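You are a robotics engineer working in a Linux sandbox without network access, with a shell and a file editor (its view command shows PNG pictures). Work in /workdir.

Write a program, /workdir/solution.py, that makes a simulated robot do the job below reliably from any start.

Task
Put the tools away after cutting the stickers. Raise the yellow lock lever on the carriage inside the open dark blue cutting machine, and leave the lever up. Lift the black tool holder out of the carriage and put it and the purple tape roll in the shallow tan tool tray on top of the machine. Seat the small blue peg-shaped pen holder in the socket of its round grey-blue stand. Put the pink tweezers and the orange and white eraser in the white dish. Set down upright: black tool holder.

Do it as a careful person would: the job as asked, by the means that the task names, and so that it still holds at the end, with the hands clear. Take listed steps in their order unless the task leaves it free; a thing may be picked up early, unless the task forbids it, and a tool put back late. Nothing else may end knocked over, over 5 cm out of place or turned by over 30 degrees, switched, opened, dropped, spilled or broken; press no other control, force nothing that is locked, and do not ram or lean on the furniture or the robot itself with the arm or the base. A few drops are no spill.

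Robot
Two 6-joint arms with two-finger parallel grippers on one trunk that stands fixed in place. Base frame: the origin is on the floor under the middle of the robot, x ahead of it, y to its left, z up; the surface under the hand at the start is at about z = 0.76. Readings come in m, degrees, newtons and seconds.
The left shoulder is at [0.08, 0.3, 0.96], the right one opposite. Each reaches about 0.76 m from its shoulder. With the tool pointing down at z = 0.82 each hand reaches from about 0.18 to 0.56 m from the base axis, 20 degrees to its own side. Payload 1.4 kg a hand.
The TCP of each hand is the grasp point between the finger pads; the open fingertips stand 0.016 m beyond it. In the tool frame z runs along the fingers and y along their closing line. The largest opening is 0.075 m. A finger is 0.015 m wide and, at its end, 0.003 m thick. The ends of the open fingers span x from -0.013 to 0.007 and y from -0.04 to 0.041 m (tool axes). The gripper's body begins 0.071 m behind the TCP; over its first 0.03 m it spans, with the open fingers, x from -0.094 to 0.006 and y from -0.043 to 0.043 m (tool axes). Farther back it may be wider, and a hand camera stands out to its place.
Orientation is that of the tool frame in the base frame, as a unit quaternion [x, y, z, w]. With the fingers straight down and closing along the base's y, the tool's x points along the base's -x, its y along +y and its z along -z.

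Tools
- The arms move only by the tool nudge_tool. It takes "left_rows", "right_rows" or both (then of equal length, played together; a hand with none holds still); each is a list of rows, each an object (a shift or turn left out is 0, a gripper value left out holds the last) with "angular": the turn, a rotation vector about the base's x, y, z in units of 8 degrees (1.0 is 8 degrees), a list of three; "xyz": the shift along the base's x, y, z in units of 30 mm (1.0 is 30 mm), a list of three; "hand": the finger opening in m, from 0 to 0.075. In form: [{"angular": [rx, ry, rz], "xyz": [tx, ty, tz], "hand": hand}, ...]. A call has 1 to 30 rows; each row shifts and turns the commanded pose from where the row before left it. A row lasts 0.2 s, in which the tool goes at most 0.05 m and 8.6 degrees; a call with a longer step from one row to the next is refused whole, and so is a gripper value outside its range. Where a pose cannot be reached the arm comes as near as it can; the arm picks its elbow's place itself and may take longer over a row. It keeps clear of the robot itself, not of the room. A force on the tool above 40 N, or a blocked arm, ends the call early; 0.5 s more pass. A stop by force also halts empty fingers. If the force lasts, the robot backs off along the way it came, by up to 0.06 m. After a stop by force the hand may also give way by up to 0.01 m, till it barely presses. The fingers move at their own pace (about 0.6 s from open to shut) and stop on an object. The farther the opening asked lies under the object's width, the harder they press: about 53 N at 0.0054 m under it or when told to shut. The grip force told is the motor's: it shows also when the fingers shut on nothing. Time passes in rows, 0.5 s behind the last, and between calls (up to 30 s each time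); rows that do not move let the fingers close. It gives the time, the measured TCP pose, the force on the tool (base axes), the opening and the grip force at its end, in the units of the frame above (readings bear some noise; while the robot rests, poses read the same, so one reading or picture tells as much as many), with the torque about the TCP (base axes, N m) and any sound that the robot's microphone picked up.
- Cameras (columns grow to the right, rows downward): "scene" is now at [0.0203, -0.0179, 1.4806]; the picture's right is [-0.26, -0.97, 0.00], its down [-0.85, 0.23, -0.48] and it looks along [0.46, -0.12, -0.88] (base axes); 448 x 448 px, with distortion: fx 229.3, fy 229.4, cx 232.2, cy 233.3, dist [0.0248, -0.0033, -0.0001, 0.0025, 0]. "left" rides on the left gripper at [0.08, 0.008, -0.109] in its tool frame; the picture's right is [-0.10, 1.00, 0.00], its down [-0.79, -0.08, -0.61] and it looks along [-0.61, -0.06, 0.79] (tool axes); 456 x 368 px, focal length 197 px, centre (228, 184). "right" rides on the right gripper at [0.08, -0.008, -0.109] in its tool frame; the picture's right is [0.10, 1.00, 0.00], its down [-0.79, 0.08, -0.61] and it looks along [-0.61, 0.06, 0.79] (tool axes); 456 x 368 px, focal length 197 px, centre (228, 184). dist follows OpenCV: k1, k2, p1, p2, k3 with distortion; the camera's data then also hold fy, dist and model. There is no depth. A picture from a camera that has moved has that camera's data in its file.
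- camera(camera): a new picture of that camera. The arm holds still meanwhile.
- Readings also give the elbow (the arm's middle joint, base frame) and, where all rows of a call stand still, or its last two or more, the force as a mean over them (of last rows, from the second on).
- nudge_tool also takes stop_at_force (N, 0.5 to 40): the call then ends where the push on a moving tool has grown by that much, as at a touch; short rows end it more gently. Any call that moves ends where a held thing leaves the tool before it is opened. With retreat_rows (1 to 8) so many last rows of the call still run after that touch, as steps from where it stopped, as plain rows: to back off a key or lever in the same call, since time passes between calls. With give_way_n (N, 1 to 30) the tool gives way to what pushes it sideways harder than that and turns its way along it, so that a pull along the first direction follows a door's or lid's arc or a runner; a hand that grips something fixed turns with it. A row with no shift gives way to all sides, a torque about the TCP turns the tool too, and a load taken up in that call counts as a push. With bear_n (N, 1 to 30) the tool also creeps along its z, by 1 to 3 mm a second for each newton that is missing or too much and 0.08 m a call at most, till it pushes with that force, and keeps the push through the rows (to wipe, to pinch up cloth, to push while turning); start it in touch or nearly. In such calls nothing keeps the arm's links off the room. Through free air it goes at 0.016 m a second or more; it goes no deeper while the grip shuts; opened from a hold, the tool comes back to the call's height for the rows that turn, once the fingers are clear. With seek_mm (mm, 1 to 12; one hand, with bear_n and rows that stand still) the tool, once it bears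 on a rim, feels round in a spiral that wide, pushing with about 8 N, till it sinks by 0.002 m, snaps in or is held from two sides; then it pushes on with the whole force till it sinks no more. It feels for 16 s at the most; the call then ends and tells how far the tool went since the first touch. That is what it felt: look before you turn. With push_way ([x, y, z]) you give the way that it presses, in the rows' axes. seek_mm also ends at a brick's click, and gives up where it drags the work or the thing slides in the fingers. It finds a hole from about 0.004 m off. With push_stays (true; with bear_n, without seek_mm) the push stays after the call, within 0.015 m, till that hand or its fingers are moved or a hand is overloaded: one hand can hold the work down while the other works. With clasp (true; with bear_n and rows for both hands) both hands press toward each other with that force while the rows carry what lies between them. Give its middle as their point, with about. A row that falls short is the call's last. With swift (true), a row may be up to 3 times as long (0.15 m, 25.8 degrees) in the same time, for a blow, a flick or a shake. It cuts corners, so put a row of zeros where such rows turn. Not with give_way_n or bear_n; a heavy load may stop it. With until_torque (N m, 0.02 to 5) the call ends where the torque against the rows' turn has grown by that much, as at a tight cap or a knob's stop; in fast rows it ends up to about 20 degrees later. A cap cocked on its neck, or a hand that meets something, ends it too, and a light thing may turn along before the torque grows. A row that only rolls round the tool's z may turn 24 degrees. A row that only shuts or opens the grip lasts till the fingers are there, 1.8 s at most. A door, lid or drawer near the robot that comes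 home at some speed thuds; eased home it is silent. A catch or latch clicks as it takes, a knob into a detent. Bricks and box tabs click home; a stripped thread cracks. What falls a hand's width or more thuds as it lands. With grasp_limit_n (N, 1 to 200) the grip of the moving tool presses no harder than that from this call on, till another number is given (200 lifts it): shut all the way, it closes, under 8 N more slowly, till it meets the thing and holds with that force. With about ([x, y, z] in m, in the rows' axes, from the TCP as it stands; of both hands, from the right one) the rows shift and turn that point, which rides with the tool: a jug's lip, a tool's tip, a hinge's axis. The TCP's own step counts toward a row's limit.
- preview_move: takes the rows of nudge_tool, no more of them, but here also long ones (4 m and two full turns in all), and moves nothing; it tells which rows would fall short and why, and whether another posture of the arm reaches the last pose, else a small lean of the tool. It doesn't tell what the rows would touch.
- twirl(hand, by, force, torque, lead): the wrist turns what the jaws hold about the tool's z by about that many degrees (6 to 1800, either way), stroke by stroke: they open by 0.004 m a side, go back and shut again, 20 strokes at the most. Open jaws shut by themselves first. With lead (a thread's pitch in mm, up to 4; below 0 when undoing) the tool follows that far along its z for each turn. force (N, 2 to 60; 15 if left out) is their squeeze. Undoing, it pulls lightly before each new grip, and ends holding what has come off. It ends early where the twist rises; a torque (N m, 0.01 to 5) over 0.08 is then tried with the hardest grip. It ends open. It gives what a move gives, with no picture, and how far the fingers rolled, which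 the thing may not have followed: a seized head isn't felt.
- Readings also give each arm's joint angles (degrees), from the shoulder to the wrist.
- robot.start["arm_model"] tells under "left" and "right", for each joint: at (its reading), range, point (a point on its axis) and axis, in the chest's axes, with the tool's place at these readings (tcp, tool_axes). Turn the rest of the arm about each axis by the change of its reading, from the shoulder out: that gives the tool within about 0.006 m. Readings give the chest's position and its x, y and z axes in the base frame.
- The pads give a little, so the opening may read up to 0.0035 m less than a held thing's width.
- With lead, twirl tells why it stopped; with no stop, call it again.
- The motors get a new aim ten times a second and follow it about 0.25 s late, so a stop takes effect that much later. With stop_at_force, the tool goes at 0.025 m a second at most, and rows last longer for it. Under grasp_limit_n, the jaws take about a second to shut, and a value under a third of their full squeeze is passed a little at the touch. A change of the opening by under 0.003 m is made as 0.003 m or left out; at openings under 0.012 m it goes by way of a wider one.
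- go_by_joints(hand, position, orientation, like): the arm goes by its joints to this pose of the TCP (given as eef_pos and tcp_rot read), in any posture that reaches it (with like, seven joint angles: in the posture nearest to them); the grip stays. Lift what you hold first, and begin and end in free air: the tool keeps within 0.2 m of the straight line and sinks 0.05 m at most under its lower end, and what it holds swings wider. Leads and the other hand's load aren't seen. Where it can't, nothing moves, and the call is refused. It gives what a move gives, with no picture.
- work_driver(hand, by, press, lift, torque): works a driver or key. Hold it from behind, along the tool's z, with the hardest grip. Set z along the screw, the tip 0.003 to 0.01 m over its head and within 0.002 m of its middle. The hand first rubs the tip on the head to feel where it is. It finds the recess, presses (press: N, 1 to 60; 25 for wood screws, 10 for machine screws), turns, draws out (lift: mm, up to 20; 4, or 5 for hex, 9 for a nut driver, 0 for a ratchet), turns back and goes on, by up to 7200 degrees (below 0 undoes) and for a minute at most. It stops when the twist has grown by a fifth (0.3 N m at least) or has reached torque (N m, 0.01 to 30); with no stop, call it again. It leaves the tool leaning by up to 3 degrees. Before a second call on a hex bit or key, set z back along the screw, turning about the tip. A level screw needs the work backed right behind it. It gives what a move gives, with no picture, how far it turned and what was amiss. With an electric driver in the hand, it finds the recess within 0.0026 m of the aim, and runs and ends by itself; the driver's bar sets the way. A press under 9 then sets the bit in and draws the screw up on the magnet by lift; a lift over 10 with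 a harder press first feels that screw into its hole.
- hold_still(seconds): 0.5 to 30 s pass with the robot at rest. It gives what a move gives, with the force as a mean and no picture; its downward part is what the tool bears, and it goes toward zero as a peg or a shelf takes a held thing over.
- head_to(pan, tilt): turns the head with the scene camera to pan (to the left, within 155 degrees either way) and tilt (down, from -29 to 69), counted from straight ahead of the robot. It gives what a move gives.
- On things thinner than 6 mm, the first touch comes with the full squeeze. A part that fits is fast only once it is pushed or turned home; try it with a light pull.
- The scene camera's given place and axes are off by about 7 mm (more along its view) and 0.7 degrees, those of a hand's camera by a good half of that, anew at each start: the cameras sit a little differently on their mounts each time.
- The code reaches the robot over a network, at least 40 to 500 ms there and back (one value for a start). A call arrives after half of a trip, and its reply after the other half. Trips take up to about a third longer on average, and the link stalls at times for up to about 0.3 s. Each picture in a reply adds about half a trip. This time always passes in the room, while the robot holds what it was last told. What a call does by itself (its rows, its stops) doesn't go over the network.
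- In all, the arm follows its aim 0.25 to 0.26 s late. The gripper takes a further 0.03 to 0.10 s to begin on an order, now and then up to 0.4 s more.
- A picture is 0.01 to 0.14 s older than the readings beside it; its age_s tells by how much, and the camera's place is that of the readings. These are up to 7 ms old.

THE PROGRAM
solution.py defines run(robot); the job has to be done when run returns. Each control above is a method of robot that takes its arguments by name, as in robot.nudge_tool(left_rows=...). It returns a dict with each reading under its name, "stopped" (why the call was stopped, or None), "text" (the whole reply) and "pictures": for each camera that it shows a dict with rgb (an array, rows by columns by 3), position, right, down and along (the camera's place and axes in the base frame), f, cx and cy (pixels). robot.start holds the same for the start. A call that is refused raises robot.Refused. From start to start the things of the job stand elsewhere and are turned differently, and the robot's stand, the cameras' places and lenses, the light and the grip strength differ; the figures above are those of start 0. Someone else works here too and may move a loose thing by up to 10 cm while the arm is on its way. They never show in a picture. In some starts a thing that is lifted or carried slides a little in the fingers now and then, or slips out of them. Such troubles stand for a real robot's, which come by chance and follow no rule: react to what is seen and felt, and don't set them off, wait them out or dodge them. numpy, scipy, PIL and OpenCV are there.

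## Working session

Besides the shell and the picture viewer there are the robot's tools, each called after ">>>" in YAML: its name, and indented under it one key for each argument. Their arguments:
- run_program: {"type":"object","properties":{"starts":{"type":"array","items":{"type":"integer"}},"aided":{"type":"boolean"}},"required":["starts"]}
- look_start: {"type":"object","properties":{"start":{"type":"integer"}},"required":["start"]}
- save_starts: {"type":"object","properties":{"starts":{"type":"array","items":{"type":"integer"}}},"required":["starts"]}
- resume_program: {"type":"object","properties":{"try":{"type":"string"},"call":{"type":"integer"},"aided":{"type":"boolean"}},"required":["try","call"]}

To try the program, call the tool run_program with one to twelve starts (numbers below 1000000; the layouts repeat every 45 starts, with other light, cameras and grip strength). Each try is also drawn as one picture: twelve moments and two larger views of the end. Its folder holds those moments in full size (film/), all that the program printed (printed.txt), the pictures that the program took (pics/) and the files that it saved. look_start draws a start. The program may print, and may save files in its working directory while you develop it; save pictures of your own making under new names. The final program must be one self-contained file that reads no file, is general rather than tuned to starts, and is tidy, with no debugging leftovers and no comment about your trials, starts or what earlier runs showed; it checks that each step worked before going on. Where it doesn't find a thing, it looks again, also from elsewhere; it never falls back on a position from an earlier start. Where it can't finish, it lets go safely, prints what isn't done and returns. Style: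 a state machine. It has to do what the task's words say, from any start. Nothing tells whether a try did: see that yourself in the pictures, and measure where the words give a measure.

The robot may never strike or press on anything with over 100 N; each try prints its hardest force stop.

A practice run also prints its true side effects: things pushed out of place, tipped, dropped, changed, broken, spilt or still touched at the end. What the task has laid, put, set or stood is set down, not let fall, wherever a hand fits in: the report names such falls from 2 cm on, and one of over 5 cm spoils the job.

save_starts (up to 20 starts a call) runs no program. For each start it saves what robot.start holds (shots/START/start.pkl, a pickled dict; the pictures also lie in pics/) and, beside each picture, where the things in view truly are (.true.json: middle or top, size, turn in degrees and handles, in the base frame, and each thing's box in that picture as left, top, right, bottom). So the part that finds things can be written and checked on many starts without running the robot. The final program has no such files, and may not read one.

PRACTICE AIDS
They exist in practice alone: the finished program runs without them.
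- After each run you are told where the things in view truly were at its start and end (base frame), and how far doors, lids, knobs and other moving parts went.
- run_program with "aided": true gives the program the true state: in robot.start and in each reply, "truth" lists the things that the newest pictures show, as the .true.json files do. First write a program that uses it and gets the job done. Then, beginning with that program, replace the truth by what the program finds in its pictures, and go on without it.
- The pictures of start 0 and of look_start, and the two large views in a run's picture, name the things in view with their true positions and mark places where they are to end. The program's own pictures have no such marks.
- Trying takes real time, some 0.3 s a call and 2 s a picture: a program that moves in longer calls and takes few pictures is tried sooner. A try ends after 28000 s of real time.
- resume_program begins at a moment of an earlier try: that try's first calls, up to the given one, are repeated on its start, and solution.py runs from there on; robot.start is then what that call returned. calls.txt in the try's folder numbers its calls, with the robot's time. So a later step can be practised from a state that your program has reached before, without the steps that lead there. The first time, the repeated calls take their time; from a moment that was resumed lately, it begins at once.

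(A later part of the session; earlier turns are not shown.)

```bash
cd /workdir && cat src/p4_*.py; cat dev/tail.py
```

```text
# ---------------------------------------------------------------- the arms

class Setback(Exception):
    """A step did not go as planned."""


class Arm:
    """One arm, steered by where its hand truly is in the machine's frame.

    The joint readings are off by some degrees. A Kalman filter learns those errors
    from the hand camera's views of the machine: six joint offsets, a twist of the
    hand, a shift of the shoulder, and six joint plays that fade as the arm moves on.
    """

    JOINTS = [0, 1, 3, 4, 5, 6]
    FRICTION = np.array([0.22, 0.8, 0.5, 0.45, 0.28, 0.3]) * DEG
    LASTING = np.r_[np.array([0.8, 0.4, 0.4, 2.2, 1.6, 2.6, 0.25, 0.25, 0.25]) * DEG,
                    np.array([0.7, 0.7, 0.7, 12, 12, 3]) * MM]
    PLAY = np.array([0.16, 0.1, 0.15, 0.15, 0.2, 0.15]) * DEG
    STRAIGHTEST_ELBOW = 21 * DEG
    # The readings trail an elbow that is nearly straight, so at these angles it bends so little in a row.
    ELBOW_PACE = np.array([(24, 30, 36, 44), (0.25, 0.5, 1.5, 9)]) * DEG

    def __init__(self, robot, side):
        self.robot, self.side = robot, side
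        self.sign = 1 if side == "left" else -1
        model = robot.start["arm_model"][side]
        self.chest = frame(np.array(robot.start["chest axes"]).T, robot.start["chest position"])
        self.zero = np.radians(model["at"])[self.JOINTS]
        self.limits = np.radians(model["range"])[self.JOINTS].T
        self.limits[0, 2] = max(self.limits[0, 2], self.STRAIGHTEST_ELBOW)
        self.axes = unit(model["axis"])[self.JOINTS]
        self.hubs = np.array(model["point"])[self.JOINTS]
        self.tool = frame(Rotation.from_matrix(np.array(model["tool_axes"]).T).as_matrix(), model["tcp"])
        self.base = np.eye(4)
        self.errors = np.zeros(21)
        self.doubt = np.diag(np.r_[self.LASTING, self.PLAY] ** 2)
        self.lag = np.array([-self.FRICTION, self.FRICTION])
        self.take_readings(robot.start)
        self.command = self.seen_at = self.angles
        self.mount = inverse(self.read_pose) @ Picture(robot.start["pictures"][side], 1).pose
        self.cast = np.ones(3)
        self.load = None
        self.oriented, self.clicks = False, 0

    # kinematics

    def chain(self, angles, base):
        """The tool's pose by the readings, its twist for each joint, and the joints' places."""
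        pose, axes, hubs = frame(origin=np.zeros(angles.shape[:-1] + (3,))) @ base @ self.chest, [], []
        rotations = turn(self.axes * (angles - self.zero)[..., None])
        links = frame(rotations, self.hubs - times(rotations, self.hubs))
        for joint in range(6):
            axes.append(times(pose[..., :3, :3], self.axes[joint]))
            hubs.append(apply(pose, self.hubs[joint]))
            pose = pose @ links[..., joint, :, :]
        pose, axes, hubs = pose @ self.tool, np.stack(axes, -2), np.stack(hubs, -2)
        swing = np.cross(axes, pose[..., None, :3, 3] - hubs)
        return pose, np.swapaxes(np.concatenate([axes, swing], -1), -1, -2), hubs

    def as_read(self, angles):
        return self.chain(angles, np.eye(4))[:2]

    def as_true(self, angles):
        """The tool's estimated true pose, its twist for each joint, and for each error."""
        pose, jacobian, hubs = self.chain(angles, self.base)
        effect = np.zeros(angles.shape[:-1] + (6, 21))
        effect[..., :6] = jacobian
        effect[..., :3, 6:9] = effect[..., 3:, 9:12] = pose[..., :3, :3]
        effect[..., 3:, 12:15] = np.eye(3)
        effect[..., 15:] = jacobian * self.fading(angles)[..., None, None]
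        overhang = apply(pose, [-0.03, 0, -0.125])[..., None, :] - hubs[..., 3:5, :]
        sag = 0.12 * np.einsum("...ij,...ji->...j", jacobian[..., :3, 3:5], np.cross(UP, overhang))
        return twisted(pose, effect @ self.errors + times(jacobian[..., 3:5], sag)), jacobian, effect

    def fading(self, angles):
        return np.exp(-np.linalg.norm(angles - self.seen_at, axis=-1) / (25 * DEG))

    def solve(self, poses, start=None, model=None, margin=2 * DEG, lever=0.2, elbow=0):
        """Joint angles for poses, and whether they reach them. The lever weighs turns against shifts."""
        angles = np.broadcast_to(self.angles if start is None else start, poses.shape[:-2] + (6,))
        low, high = self.limits + [[margin], [-margin]]
        low[2] = max(low[2], elbow)
        weight = np.array([lever, lever, lever, 1, 1, 1])
        for _ in range(25):
            pose, jacobian = (model or self.as_true)(angles)[:2]
            miss, jacobian = twist_between(pose, poses) * weight, jacobian * weight[:, None]
            if abs(miss).max() < 1e-5:
                break
            pull = times(np.swapaxes(jacobian, -1, -2), miss)
            free = np.where(pull > 0, angles < high, angles > low)
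            jacobian = jacobian * free[..., None, :]
            normal = np.swapaxes(jacobian, -1, -2) @ jacobian
            damping = 2e-5 + 0.2 * np.linalg.norm(miss, axis=-1)[..., None, None] ** 2
            step = np.linalg.solve(normal + damping * np.eye(6), (pull * free)[..., None])[..., 0]
            angles = np.clip(angles + step / np.maximum(1, abs(step).max(-1, keepdims=True) / 0.4), low, high)
        return angles, np.linalg.norm(miss, axis=-1) < 0.5 * MM

    def reach(self, poses, start=None):
        """Joint angles for poses; where one is just out of reach, the tool's lean gives way."""
        angles, reached = self.solve(poses, start)
        if not reached.all():
            angles = self.solve(poses, angles, lever=0.03)[0]
            miss = twist_between(self.as_true(angles)[0], poses)
            trace("  stretch", abs(miss.reshape(-1, 6)).max(0) * ([1 / DEG] * 3 + [1e3] * 3))  # dev
            if abs(miss[..., :3]).max() > 12 * DEG or abs(miss[..., 3:]).max() > 4 * MM:
                raise Setback(f"the {self.side} arm can't reach there")
        return angles

    def facing(self, poses):
        """An easy posture turned toward each pose, to start solving from."""
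        x, y, _ = np.moveaxis(apply(inverse(self.base @ self.chest) @ poses, WRIST) - self.hubs[0], -1, 0)
        return self.zero + np.multiply.outer(np.arctan2(y, x) * self.axes[0, 2] - self.zero[0], np.eye(6)[0])

    def strain(self, angles):
        """A cost that grows near the joints' limits and near a stretched or singular posture."""
        margins = np.minimum(angles - self.limits[0], self.limits[1] - angles)
        jacobian = self.as_read(angles)[1] * np.array([0.2, 0.2, 0.2, 1, 1, 1])[:, None]
        weakest = np.linalg.svd(jacobian, compute_uv=False)[..., -1]
        return 5 * np.exp(-margins / (6 * DEG)).sum(-1) + (0.04 / (weakest + 1e-3)) ** 2

    @property
    def shoulder(self):
        return apply(self.base @ self.chest, self.hubs[0] + (self.hubs[1] - self.hubs[0]) * UP)

    @property
    def pose(self):
        return self.as_true(self.angles)[0]

    def take_readings(self, reply):
        side = self.side
        rotation = Rotation.from_quat(reply[side + "_tcp_rot"]).as_matrix()
        self.read_pose = frame(rotation, reply[side + "_eef_pos"])
        read = np.radians(reply[side + "_joint angles"])[self.JOINTS]
        self.angles = self.solve(self.read_pose, read, self.as_read, -20 * DEG)[0]
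        self.opening = reply[side + "_gripper_width"]

    # seeing

    def picture(self):
        picture = Picture(self.robot.camera(camera=self.side)["pictures"][self.side], self.cast)
        picture.blind = picture.covered(hand_parts(self.opening), self.mount, 3)
        return picture

    def calibrate_camera(self):
        """Finds the camera's place on the hand from the open fingers against a light background."""
        shot = self.robot.camera(camera=self.side)["pictures"][self.side]
        self.cast = colour_cast(shot["rgb"])
        match = search(finger_edges(self.opening), Picture(shot, self.cast), self.mount,
                       doubt_of(0.3, 4), self.mount[:3, 3])
        if match.score > 0.8:
            self.mount = match.camera
        return match.score > 0.8

    def take_bearings(self, picture):
        """Corrects the hand's pose by the machine's edges in the picture; tells if they were found."""
        keep = np.r_[np.ones(15), np.full(6, self.fading(self.angles))]
        self.errors, self.seen_at = self.errors * keep, self.angles
        self.doubt = self.doubt * np.outer(keep, keep) + np.diag(
            np.r_[0.03 * self.LASTING, self.PLAY * np.sqrt(1.1 - keep[15:] ** 2)] ** 2)
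        pose, _, effect = self.as_true(self.angles)
        doubt = effect @ self.doubt @ effect.T
        match = Match(MACHINE, picture, pose @ self.mount, doubt, pose[:3, 3])
        if match.score < 0.8 or np.trace(doubt[:3, :3]) > DEG ** 2:
            match = search(MACHINE, picture, pose @ self.mount, doubt * 1.5, pose[:3, 3])
        self.last_match = match  # dev
        if match.score < 0.6 or match.count * match.score ** 2 < 25:
            return False
        gain = self.doubt @ effect.T @ np.linalg.inv(doubt)
        left = np.linalg.inv(np.linalg.inv(doubt) + match.information)
        self.errors = self.errors + gain @ match.twist
        self.doubt = self.doubt - gain @ (doubt - left) @ gain.T
        return True

    def look(self):
        """A picture with the camera's true pose in the machine's frame."""
        picture = self.picture()
        if self.load:
            picture.blind |= picture.covered(self.load.kind.parts, inverse(self.load.pose) @ self.mount, 4)
        before = self.pose  # dev
        picture.sure = self.take_bearings(picture)
        trace("  look", self.side, picture.sure, "%.2f" % self.last_match.score, self.last_match.count, fmt(before, self.pose))  # dev
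        self.oriented |= picture.sure
        picture.pose = self.pose @ self.mount
        note_look(self, picture)  # dev
        return picture

    # moving

    def nudge(self, rows, **options):
        reply = self.robot.nudge_tool(**{self.side + "_rows": rows}, **options)
        self.take_readings(reply)
        self.clicks += "click" in (reply.get("heard") or "")
        note_move(self)  # dev
        if reply["stopped"]:
            self.command = self.angles
            raise Setback(f"the {self.side} arm was stopped: {reply['stopped']}")
        return reply

    def follow(self, path, learn=True):
        """Goes through joint angles, one a row, leading each joint by what its friction takes."""
        lead, anchor, commands = self.command - self.angles, self.angles, [self.command]
        resting, driven = 0.8 * self.lag + 0.2 * self.lag.mean(0), np.zeros((2, 6), bool)
        for angles in path:
            ways = np.array([anchor - angles, angles - anchor]) > 0.08 * DEG
            moving = ways.any(0)
            lead = np.where(moving, (self.lag * ways).sum(0), np.clip(lead, *resting))
            anchor, driven = np.where(moving, angles, anchor), np.where(moving, ways, driven)
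            commands.append(anchor + lead)
        self.play(np.array(commands), np.r_[self.angles[2], path[:, 2]])
        behind = anchor - self.angles
        if learn and abs(behind).max() > 4.5 * DEG:
            trace("  resync", np.degrees(behind))  # dev
            self.command = self.angles + lead
        elif learn:
            self.lag += (0.2 * driven.any(0) + 0.25 * driven) * np.clip(behind, -self.FRICTION / 2, self.FRICTION / 2)

    def play(self, commands, elbows):
        """Sends commanded joint angles as rows, split up where a step would be too long or too quick."""
        poses = self.as_read(commands)[0]
        steps = twist_between(poses[:-1], poses[1:])
        sizes = np.c_[np.linalg.norm(steps.reshape(-1, 2, 3), axis=2) / [8.3 * DEG, 0.048],
                      abs(np.diff(elbows)) / np.interp(np.minimum(elbows[1:], elbows[:-1]), *self.ELBOW_PACE)]
        rows = [as_row(step / parts) for step, parts in zip(steps, 1 + sizes.max(1).astype(int)) for _ in range(parts)]
        rows += [{}] * (6 if elbows[-3:].min() < 33 * DEG else 0)
        for first in range(0, len(rows), 30):
            self.nudge(rows[first:first + 30])
        self.command = commands[-1]

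    def glide(self, *poses, speed=0.08, learn=True):
        """Goes along straight lines through poses, easing in and out."""
        corners = np.array([self.pose, *poses])
        steps = twist_between(corners[:-1], corners[1:])
        lengths = np.maximum(np.linalg.norm(steps[:, 3:], axis=1), 0.2 * np.linalg.norm(steps[:, :3], axis=1))
        run = np.r_[0, np.cumsum(lengths + 1e-9)]
        place = np.interp(eased(run[-1] / speed) * run[-1], run, np.arange(len(run)))
        leg = np.minimum(place.astype(int), len(steps) - 1)
        self.follow(self.reach(twisted(corners[leg], steps[leg] * (place - leg)[:, None])), learn)

    def settle(self, pose, tolerance=1 * MM):
        """Corrects the last millimetres in free air; tells if the hand has at least come close."""
        for slack in (1, 1, 1, 2, 2, 2):
            if np.linalg.norm(pose[:3, 3] - self.pose[:3, 3]) > slack * tolerance:
                self.glide(pose, speed=0.02)
        return np.linalg.norm(pose[:3, 3] - self.pose[:3, 3]) < 8 * MM

    def sink(self, pose, tolerance):
        """Goes down slowly to the pose; tells if nothing kept the hand above it."""
        self.glide(pose, speed=0.012, learn=False)
        trace("  sink", fmt(pose, self.pose))  # dev
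        return self.pose[2, 3] - pose[2, 3] < tolerance

    def touch_down(self, pose, beyond):
        """Sinks to the pose, and at most that much farther, until something bears the hand."""
        for depth in np.arange(2 * MM, beyond + MM, 3 * MM):
            if not self.sink(moved(pose, -depth * UP), 3.5 * MM):
                break

    def swing(self, *postures):
        """Goes through joint angles at an even pace."""
        corners = np.array([self.angles, *postures])
        pace = np.array([3.0, 3.0, 2.5, 1.6, 1.6, 1.6])
        run = np.r_[0, np.cumsum((abs(np.diff(corners, axis=0)) * pace).max(1) + 1e-9)]
        times_of = eased(run[-1] * 1.2) * run[-1]
        self.follow(np.array([np.interp(times_of, run, column) for column in corners.T]).T)

    def relax(self):
        """Takes all lead out of the command, so that the hand stays put when contact changes."""
        self.play(np.linspace(self.command, self.angles, 3), np.full(3, self.angles[2]))

    def holds(self):
        return self.load is not None and self.load.grip.fits(self.opening)

    def fingers(self, opening, force=200):
        self.nudge([{"hand": float(opening)}, {}], grasp_limit_n=force)


def as_row(twist):
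    return {"angular": (twist[:3] / (8 * DEG)).tolist(), "xyz": (twist[3:] / 0.03).tolist()}


def eased(seconds):
    """The share of a move that is done after each row."""
    count = int(np.ceil(seconds * 1.3 / 0.2)) + 1
    speed = np.minimum(1, np.minimum(np.arange(count) + 1, (count - np.arange(count)) * 0.6) / max(1, count / 4))
    return np.cumsum(speed) / speed.sum()


# ---- development only
import pickle as _pickle, time as _time
np.set_printoptions(precision=1, suppress=True, linewidth=170)
_R = None
NAMES = {HOLDER:'contour holder',TAPE:'washi tape',PEN:'pen holder',TWEEZERS:'craft tweezers',ERASER:'eraser',STAND:'holder stand',DISH:'sorting dish'}
class _Rec:
    def __init__(s, robot):
        s._r=robot; s.start=robot.start; s.Refused=robot.Refused; s.L=[('start',{},robot.start)]; s.truth={}; s.t=0; s.M=None; s.old=[]
        import os
        if os.path.exists('/workdir/dev/replay.txt'):
            r,n=open('/workdir/dev/replay.txt').read().split(); s.old=_pickle.load(open(f'/workdir/runs/{r}/log.pkl','rb'))[:int(n)+1]; s.start=s.old[0][2]; s.L=[s.old[0]]
        s.note(s.start); s.out=open('out.txt','w'); s.job=None
    def note(s,o):
        s.fresh=[]
        for t in o.get('truth',[]) or []:
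            if 'centre' in t or 'centre' not in s.truth.get(t['name'],{}): s.truth[t['name']]=t; s.fresh.append(t['name'])
        h=s.truth.get('craft plotter')
        if h and 'centre' in h and s.M is None:
            a=np.radians(h['yaw']+90); s.M=frame(yawed(h['yaw']+90),np.array([*h['centre'][:2],0])-yawed(h['yaw']+90)@[.032,0,0])
    def fault(s,n,kw):
        import os,json
        if 'faults' not in s.__dict__:
            F=json.load(open('/workdir/dev/faults.json')) if os.path.exists('/workdir/dev/faults.json') else {}
            s.faults=dict(F.get(os.getcwd().split('start')[-1].split('/')[0],F.get('any',{})))
        a=s.job and s.job.arm
        if n=='nudge_tool' and a and a.load and a.load.kind.name in s.faults:
            k=a.load.kind.name; s.faults[k]-=1
            if s.faults[k]<=0:
                R=kw[a.side+'_rows']; R=R[:max(1,int(round(len(R)*(1+s.faults.pop(k)))))]
                s._r.nudge_tool(**{a.side+'_rows':R})
                s._r.nudge_tool(**{a.side+'_rows':[{'hand':min(.075,a.opening+.02)},{},{}]}); o=s._r.nudge_tool(**{a.side+'_rows':[{'hand':0.},{},{},{}]})
                trace('INJECT drop',k,apply(a.base,o[a.side+'_eef_pos'])*1e3); o['stopped']='dropped'
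                return o
        return getattr(s._r,n)(**kw)
    def __getattr__(s,n):
        def f(**kw):
            if len(s.L)<len(s.old):
                assert s.old[len(s.L)][0]==n,(len(s.L),n,s.old[len(s.L)][0]); o=s.old[len(s.L)][2]
                if isinstance(o,str): s.L.append((n,kw,o)); raise s.Refused(o)
            else:
                try: o=s.fault(n,kw)
                except s.Refused as e: s.L.append((n,kw,str(e))); raise
            s.L.append((n,kw,o)); s.note(o); s.t=o.get('t',s.t)
            if 'heard' in o.get('text',''): trace('  heard',o['text'].split('heard')[1][:60].strip())
            if n=='camera' and s.job and s.job.arm and s.job.arm.side==kw['camera']:
                a=s.job.arm; o['est']=dict(mount=a.mount,load=a.load and (a.load.kind.name,a.load.pose),cast=a.cast,pose=a.pose,opening=a.opening)
                if a.load and NAMES[a.load.kind] in s.fresh and s.M is not None:
                    t=s.truth[NAMES[a.load.kind]]; P=a.pose@a.load.pose; e=Sighting(a.load.kind,P,0,0).middle-apply(inverse(s.M),t['centre'])
                    trace('  load err',e*1e3,'tilt est %.1f true'%np.degrees(np.arccos(min(1,P[2,2]))),t['tilt'],'w %.1f'%(a.opening*1e3))
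            return o
        return f
def trace(*a):
    if _R: print('%3d %4.0f'%(len(_R.L)-1,_R.t),*a,file=_R.out,flush=True)
def note_look(a,p):
    if _R and 'est' in _R.L[-1][2]: _R.L[-1][2]['est'].update(pose=a.pose,sure=p.sure,load=a.load and (a.load.kind.name,a.load.pose))
def note_move(a):
    if _R and a.load and NAMES[a.load.kind] in _R.fresh and _R.M is not None and 'centre' in _R.truth[NAMES[a.load.kind]]:
        t=_R.truth[NAMES[a.load.kind]]; P=a.pose@a.load.pose; e=np.r_[a.pose[:3,:3].T@(apply(inverse(_R.M),t['centre'])-Sighting(a.load.kind,P,0,0).middle)*1e3,t['tilt']-np.degrees(np.arccos(min(1,P[2,2])))]
        if abs(e-getattr(a.load,"was",0)).max()>6: trace('  SLIDE? tool xyz, tilt',e,'w %.1f'%(a.opening*1e3))
        a.load.was=e
def fmt(a,b): return twist_between(a,b)*([1/DEG]*3+[1e3]*3)
def describe(P):
    z=P[:3,2]; h=np.degrees(np.arctan2(-P[0,1],P[1,1])); l=np.degrees(np.arctan2(z[:2]@[np.cos(h*DEG),np.sin(h*DEG)],-z[2])); return '%.0f/%.0f'%(h,l)+('/r%.0f'%np.degrees(np.arcsin(P[2,1])) if abs(P[2,1])>.05 else '')
def trace_thing(job,s):
    t=_R.truth.get(NAMES[s.kind]) if _R else None; e=''
    if t and _R.M is not None and ('centre' in t or 'top' in t): e='err %s'%((s.middle-apply(inverse(_R.M),t.get('centre',t.get('top'))))[:2]*1e3)
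    trace('  saw',s.kind.name,'%.2f'%s.score+'*'*s.exact,np.round(s.middle*1e3).astype(int),'hd %.0f'%heading_of(s.pose),'' if s.upright else 'LYING',e)
def run(robot):
    global _R
    _R=_Rec(robot); t0=_time.process_time()
    try:
        _R.job=Job(_R); _R.job.run()
    except Exception:
        import traceback; trace(traceback.format_exc()); raise
    finally:
        trace('cpu %.0f'%(_time.process_time()-t0))
        if _R.M is not None:
            for k,n in NAMES.items():
                t=_R.truth.get(n,{})
                if 'centre' in t: trace('last',n,np.round(apply(inverse(_R.M),t['centre'])*1e3),t.get('tilt'))
        _pickle.dump(_R.L,open('log.pkl','wb'))
```

```bash
cd /workdir && cat src/p1_*.py src/p2_*.py
```

```text
from collections import Counter, defaultdict
from contextlib import suppress
from copy import copy
from itertools import product

import cv2
import numpy as np
from scipy.ndimage import gaussian_filter1d
from scipy.spatial.transform import Rotation

MM = 1e-3
DEG = np.pi / 180
UP = np.array([0.0, 0.0, 1.0])


# ---------------------------------------------------------------- geometry
# Poses are 4 x 4 matrices, twists are (turn, shift); both may come in batches.

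def unit(vector):
    vector = np.asarray(vector, float)
    return vector / (np.linalg.norm(vector, axis=-1, keepdims=True) + 1e-12)


def apart(one, other):
    """The level distance between two places."""
    return np.linalg.norm((one - other)[..., :2], axis=-1)


def turn(vector):
    vector = np.asarray(vector, float)
    return Rotation.from_rotvec(vector.reshape(-1, 3).copy()).as_matrix().reshape(vector.shape + (3,))


def frame(rotation=np.eye(3), origin=np.zeros(3)):
    batch = np.broadcast_shapes(np.shape(rotation)[:-2], np.shape(origin)[:-1])
    pose = np.zeros(batch + (4, 4))
    pose[..., :3, :3], pose[..., :3, 3], pose[..., 3, 3] = rotation, origin, 1
    return pose


def times(matrix, vector):
    return np.einsum("...ij,...j->...i", matrix, vector)


def inverse(pose):
    back = np.swapaxes(pose[..., :3, :3], -1, -2)
    return frame(back, -times(back, pose[..., :3, 3]))


def apply(pose, points):
    return times(pose[..., :3, :3], np.asarray(points, float)) + pose[..., :3, 3]


def moved(pose, shift):
    return frame(pose[..., :3, :3], pose[..., :3, 3] + shift)


def twisted(pose, twist, pivot=None):
    """The pose turned about the pivot (by default its own origin), then shifted."""
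    pivot = pose[..., :3, 3] if pivot is None else pivot
    rotation = turn(twist[..., :3])
    return frame(rotation, pivot - times(rotation, pivot) + twist[..., 3:]) @ pose


def twist_between(start, end):
    rotation = end[..., :3, :3] @ np.swapaxes(start[..., :3, :3], -1, -2)
    vector = Rotation.from_matrix(rotation.reshape(-1, 3, 3)).as_rotvec()
    return np.concatenate([vector.reshape(rotation.shape[:-1]), end[..., :3, 3] - start[..., :3, 3]], -1)


def doubt_of(angle, length):
    """The covariance of a twist, from its spread in degrees and mm (one value or three each)."""
    return np.diag(np.r_[np.ones(3) * angle * DEG, np.ones(3) * length * MM] ** 2 + 1e-14)


def yawed(heading):
    return turn(np.multiply.outer(heading, UP) * DEG)


def heading_of(pose):
    return np.arctan2(pose[1, 0], pose[0, 0]) / DEG


def aim(heading, lean):
    """Tool axes: the fingers swing from straight down toward the heading (degrees)."""
    return yawed(heading) @ turn(np.multiply.outer(lean, [0, -DEG, 0])) @ np.diag([-1.0, 1.0, -1.0])


def cuboid(xs, ys, zs):
    """The corners of a box, from its extents in mm."""
    return np.array([(x, y, z) for x in xs for y in ys for z in zs]) * MM


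def lathe(*rings):
    """Points round a convex turned part, from (radius, height) pairs in mm."""
    angles = np.arange(0, 360, 10) * DEG
    return np.concatenate([np.c_[r * np.cos(angles), r * np.sin(angles), angles * 0 + z]
                           for r, z in rings]) * MM


# ---------------------------------------------------------------- pictures

def colour_cast(rgb):
    """The camera's gain in each colour, from the bright grey parts of a picture."""
    pixels = np.asarray(rgb, float).reshape(-1, 3) + 1
    light = pixels.mean(1)
    grey = (pixels.max(1) < 250) & (np.ptp(pixels, axis=1) < 0.25 * light)
    if grey.sum() < 500:
        return np.ones(3)
    grey &= light >= np.percentile(light[grey], 60)
    return np.median(pixels[grey] / light[grey, None], axis=0)


def sample(image, pixels):
    flat = pixels.reshape(-1, 2).astype(np.float32)
    grid = np.r_[flat, np.zeros((1024 - len(flat) % 1024, 2), np.float32)].reshape(-1, 1024, 2)
    values = cv2.remap(image, grid, None, cv2.INTER_LINEAR, borderMode=cv2.BORDER_REPLICATE)
    depth = image.shape[2:]
    return values.reshape(-1, *depth)[:len(flat)].reshape(pixels.shape[:-1] + depth)


class Picture:
    """A picture as three layers (light, red - green, blue - green), with its camera."""

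    def __init__(self, shot, cast):
        rgb = (np.asarray(shot["rgb"]) / cast).astype(np.float32)
        self.layers = np.dstack([rgb.mean(2), rgb[..., 0] - rgb[..., 1], rgb[..., 2] - rgb[..., 1]])
        axes = Rotation.from_matrix(np.c_[shot["right"], shot["down"], shot["along"]])
        self.pose = frame(axes.as_matrix(), shot["position"])
        self.focal = np.array([shot["f"], shot.get("fy", shot["f"])])
        self.centre = np.array([shot["cx"], shot["cy"]]) - 0.5
        self.distortion = np.array(shot.get("dist", np.zeros(5)), float)
        self.blind = np.zeros(rgb.shape[:2], bool)
        self.sure = True

    def pixels(self, points, camera):
        """Where points fall, given the camera's pose in their frame; far off if behind it."""
        local = (points - camera[:3, 3]) @ camera[:3, :3]
        flat = np.clip(local[..., :2] / np.maximum(local[..., 2:], 1e-4), -3, 3)
        if self.distortion.any():
            k1, k2, p1, p2, k3 = self.distortion
            x, y = np.moveaxis(np.clip(flat, -1.6, 1.6), -1, 0)
            r = x * x + y * y
            radial = 1 + r * (k1 + r * (k2 + r * k3))
            flat = np.stack([x * radial + 2 * p1 * x * y + p2 * (r + 2 * x * x),
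                             y * radial + 2 * p2 * x * y + p1 * (r + 2 * y * y)], -1)
        return flat * self.focal + self.centre

    def hits(self, pixel, height):
        """Where the ray through a pixel meets a level plane."""
        flat = cv2.undistortPoints(np.float64([[(pixel - self.centre) / self.focal]]), np.eye(3), self.distortion)
        ray = self.pose[:3, :3] @ np.r_[flat.ravel(), 1]
        distance = (height - self.pose[2, 3]) / (ray[2] or 1e-9)
        return self.pose[:3, 3] + ray * (distance if distance > 0 else 1e3)

    def shows(self, pixels, border=3):
        size = np.array(self.blind.shape[::-1])
        inside = ((pixels > border) & (pixels < size - 1 - border)).all(-1)
        index = np.where(inside[..., None], pixels + 0.5, 0).astype(int)
        return inside & ~self.blind[index[..., 1], index[..., 0]]

    def grazes(self, point):
        """Whether the point is seen from too low down to tell how far away it is."""
        return unit(self.pose[:3, 3] - point)[2] < np.sin(15 * DEG)

    def covered(self, parts, camera, margin=0, window=np.s_[0:, 0:]):
        """The pixels (of a window) that convex parts cover."""
        mask = np.zeros(self.blind[window].shape, np.uint8)
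        for part in parts:
            part = part[apply(inverse(camera), part)[:, 2] > 0.01]
            if len(part) > 2:
                pixels = self.pixels(part, camera) - [window[1].start, window[0].start]
                cv2.fillConvexPoly(mask, cv2.convexHull(np.round(pixels * 8).astype(np.int32)), 1, shift=3)
        return cv2.dilate(mask, np.ones((2 * margin + 1,) * 2, np.uint8)) > 0

    def without(self, parts):
        """A copy that is blind where convex parts lie."""
        rest = copy(self)
        rest.blind = self.blind | self.covered(parts, self.pose, 2)
        return rest


class Edges:
    """Straight edges of a body, each with the contrast expected across it.

    A row holds both ends in mm, the contrast in the three layers, and 1 for a
    thin line or 0 for a step. The blocks are boxes that may hide the edges.
    """

    def __init__(self, rows, blocks=()):
        rows = np.array(rows, float)
        self.start, self.end = rows[:, :3] * MM, rows[:, 3:6] * MM
        self.contrast, self.thin = rows[:, 6:9], rows[:, 9] > 0
        self.blocks = np.reshape(blocks, (-1, 2, 3)) * MM

    def samples(self, picture, camera, gap):
        """Visible points about a gap (pixels) apart: edge numbers, places, normals in the picture."""
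        points = np.linspace(self.start, self.end, 120, axis=1)
        pixels = picture.pixels(points, camera)
        steps = np.gradient(pixels, axis=1)
        keep = picture.shows(pixels, 4)
        run = np.cumsum(np.linalg.norm(steps, axis=2) * keep, axis=1)
        keep &= np.diff((run / gap + 0.5).astype(int), axis=1, prepend=0) > 0
        edge, place = np.nonzero(keep)
        rays = points[edge, place] - camera[:3, 3]
        bounds = (self.blocks[:, :, None] - camera[:3, 3]) / np.where(rays == 0, 1e-9, rays)
        enter, leave = bounds.min(1).max(-1), bounds.max(1).min(-1)
        hidden = (enter < leave) & (leave > 0) & ((1 - enter) * np.linalg.norm(rays, axis=1) > 4 * MM)
        edge, place = edge[~hidden.any(0)], place[~hidden.any(0)]
        normals = unit(steps[edge, place])[:, ::-1] * [-1, 1]
        return edge, points[edge, place], normals, self.contrast[edge], self.thin[edge]


class Outline:
    """The outline of a thing made of convex parts, each with its contrast to what lies behind."""

    def __init__(self, parts, contrasts):
        self.parts, self.contrasts = parts, np.array(contrasts, float)

    def samples(self, picture, camera, gap):
        found, hulls = [], []
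        for number, part in enumerate(self.parts):
            pixels = picture.pixels(part, camera).astype(np.float32)
            ring = cv2.convexHull(pixels, returnPoints=False)[:, 0]
            hulls.append(pixels[ring])
            ring = np.r_[ring, ring[0]]
            steps = np.diff(pixels[ring], axis=0)
            run = np.r_[0, np.cumsum(np.linalg.norm(steps, axis=1))]
            for length in np.arange(gap / 4, run[-1], max(gap / 2, run[-1] / 50)):
                i = np.searchsorted(run, length) - 1
                share = (length - run[i]) / (run[i + 1] - run[i])
                point = part[ring[i]] + share * (part[ring[i + 1]] - part[ring[i]])
                found.append((number, *point, -steps[i, 1], steps[i, 0]))
        found = np.reshape(found, (-1, 6))
        pixels = picture.pixels(found[:, 1:4], camera)
        keep = picture.shows(pixels)
        for number, hull in enumerate(hulls):
            depth = np.array([cv2.pointPolygonTest(hull, tuple(p), True) for p in pixels])
            keep &= (found[:, 0] == number) | (depth < -0.7)
        found = found[keep]
        contrasts, points, inward = self.contrasts[found[:, 0].astype(int)], found[:, 1:4], unit(found[:, 4:])
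        sector = (np.arctan2(*inward.T) / (45 * DEG) + 4).astype(int)
        # A colour bleeds beyond its outline by a third of a pixel.
        bleeding = 0.3 * (contrasts[:, 0] == 0) * apply(inverse(camera), points)[:, 2] / picture.focal[0]
        points = points - bleeding[:, None] * inward @ camera[:3, :2].T
        return sector, points, inward, contrasts, np.zeros(len(found), bool)


def contrast_profiles(picture, pixels, normals, thin, reach):
    """The contrast in each layer, and the brightness, at half-pixel steps across edges."""
    offsets = np.arange(-reach - 4, reach + 4.01, 0.5)
    along = np.linspace(-2, 2, 5)[:, None] * (normals[:, ::-1] * [1, -1])[:, None, None]
    grid = pixels[:, None, None] + offsets[:, None, None] * normals[:, None, None] + along
    profile = sample(picture.layers, grid).mean(2)
    step = 4.5 * gaussian_filter1d(profile, 1.8, axis=1, order=1)
    line = -14 * gaussian_filter1d(profile, 2.6, axis=1, order=2, truncate=6)
    light = gaussian_filter1d(profile[..., 0], 5, axis=1) + 15
    return offsets, np.where(thin[:, None, None], line, step), light


def find_edges(body, picture, camera, reach):
    """Searches across the body's edges for the contrast that they should have."""
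    edge, points, normals, contrast, thin = body.samples(picture, camera, 7)
    pixels = picture.pixels(points, camera)
    if not len(edge):
        return edge, points, pixels, normals, thin
    offsets, profile, light = contrast_profiles(picture, pixels, normals, thin, reach)
    response = np.einsum("nok,nk->no", profile, contrast) / (contrast ** 2).sum(1)[:, None]
    before, peak, after = response[:, :-2], response[:, 1:-1], response[:, 2:]
    offsets, strength = offsets[1:-1], peak / light[:, 1:-1]
    fits = (peak > before) & (peak >= after) & (strength > 0.35) & (abs(offsets) <= reach)
    merit = fits * np.minimum(strength, 1) * np.exp(-0.5 * (offsets / reach) ** 2)
    exact = offsets + 0.25 * (before - after) / np.minimum(before - 2 * peak + after, -1e-6)
    best = np.arange(len(edge)), merit.argmax(1)
    return edge, points, pixels + exact[best][:, None] * normals, normals, fits[best]


class Match:
    """A camera pose in a body's frame, refined until the body's edges lie on the picture's.

    The pose is sought as a twist from the guess about the pivot; doubt is that
    twist's covariance. The score is the share of the visible edges that was found.
    """

    def __init__(self, body, picture, guess, doubt, pivot, twist=np.zeros(6), reaches=(5, 3, 2, 2)):
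        self.twist, self.score, self.count = twist, 0.0, 0
        self.camera = twisted(guess, twist, pivot)
        trust = np.linalg.inv(doubt)
        for reach in reaches:
            edge, points, seen, normals, found = find_edges(body, picture, self.camera, reach)
            if found.sum() < 8:
                return
            edge, points, seen, normals = edge[found], points[found], seen[found], normals[found]

            def misses(trial):
                return ((picture.pixels(points, twisted(guess, trial, pivot)) - seen) * normals).sum(1)

            for _ in range(3):
                miss = misses(self.twist)
                slope = np.array([misses(self.twist + d) - miss for d in np.eye(6) * 1e-5]).T / 1e-5
                weight = 1 / (0.4 ** 2 * (1 + np.bincount(edge)[edge] / 8) * (1 + (4 * miss / reach) ** 2))
                self.information = slope.T @ (weight[:, None] * slope)
                self.twist = self.twist - np.linalg.solve(self.information + trust,
                                                          slope.T @ (weight * miss) + trust @ self.twist)
            self.camera = twisted(guess, self.twist, pivot)
        self.count = int((abs(misses(self.twist)) < 1.2).sum())
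        self.score = self.count / len(found)


def rough_twists(body, picture, guess, doubt, pivot):
    """A few distinct twists that lay the edges roughly right, by a shrinking random search."""
    edge, points, normals, contrast, thin = body.samples(picture, guess, 14)
    if len(edge) < 8:
        return []
    random = np.random.default_rng(0)
    scale = np.linalg.cholesky(doubt).T
    weight = np.bincount(edge)[edge] ** -0.5
    contrast = contrast / (contrast ** 2).sum(1)[:, None]
    trials = np.r_[np.zeros((1, 6)), random.normal(size=(3000, 6))]
    for blur, step in ((2.5, 0.3), (1.8, 0.15), (1.2, 0.07), (1.0, 0)):
        twists = trials @ scale
        turned = np.einsum("kji,knj->kni", turn(twists[:, :3]), points - pivot - twists[:, None, 3:])
        pixels = picture.pixels(turned + pivot, guess)
        layers = cv2.GaussianBlur(picture.layers, (0, 0), blur)
        before, on, after = (sample(layers, pixels + s * (1.3 * blur + 0.5) * normals) for s in (-1, 0, 1))
        seen = np.where(thin[:, None], (2 * on - before - after) * 0.8 * blur, (after - before) * 1.1)
        response = (seen * contrast).sum(2) / ((before + on + after)[..., 0] / 3 + 15)
        merit = (np.clip(response, -0.3, 0.9) * picture.shows(pixels)) @ weight / weight.sum()
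        trials = trials[np.argsort(0.003 * (trials ** 2).sum(1) - merit)]
        if step:
            trials = np.r_[trials[:60], np.repeat(trials[:60], 20, 0) + step * random.normal(size=(1200, 6))]
    distinct = []
    for trial in trials[:400]:
        if len(distinct) < 4 and all(abs(trial - other).max() > 0.4 for other in distinct):
            distinct.append(trial)
    return [trial @ scale for trial in distinct]


def search(body, picture, guess, doubt, pivot):
    """The best match of a body that may lie many pixels from where it is expected."""
    twists = rough_twists(body, picture, guess, doubt, pivot) or [np.zeros(6)]
    return max((Match(body, picture, guess, doubt, pivot, twist) for twist in twists),
               key=lambda match: match.score * match.count)
```

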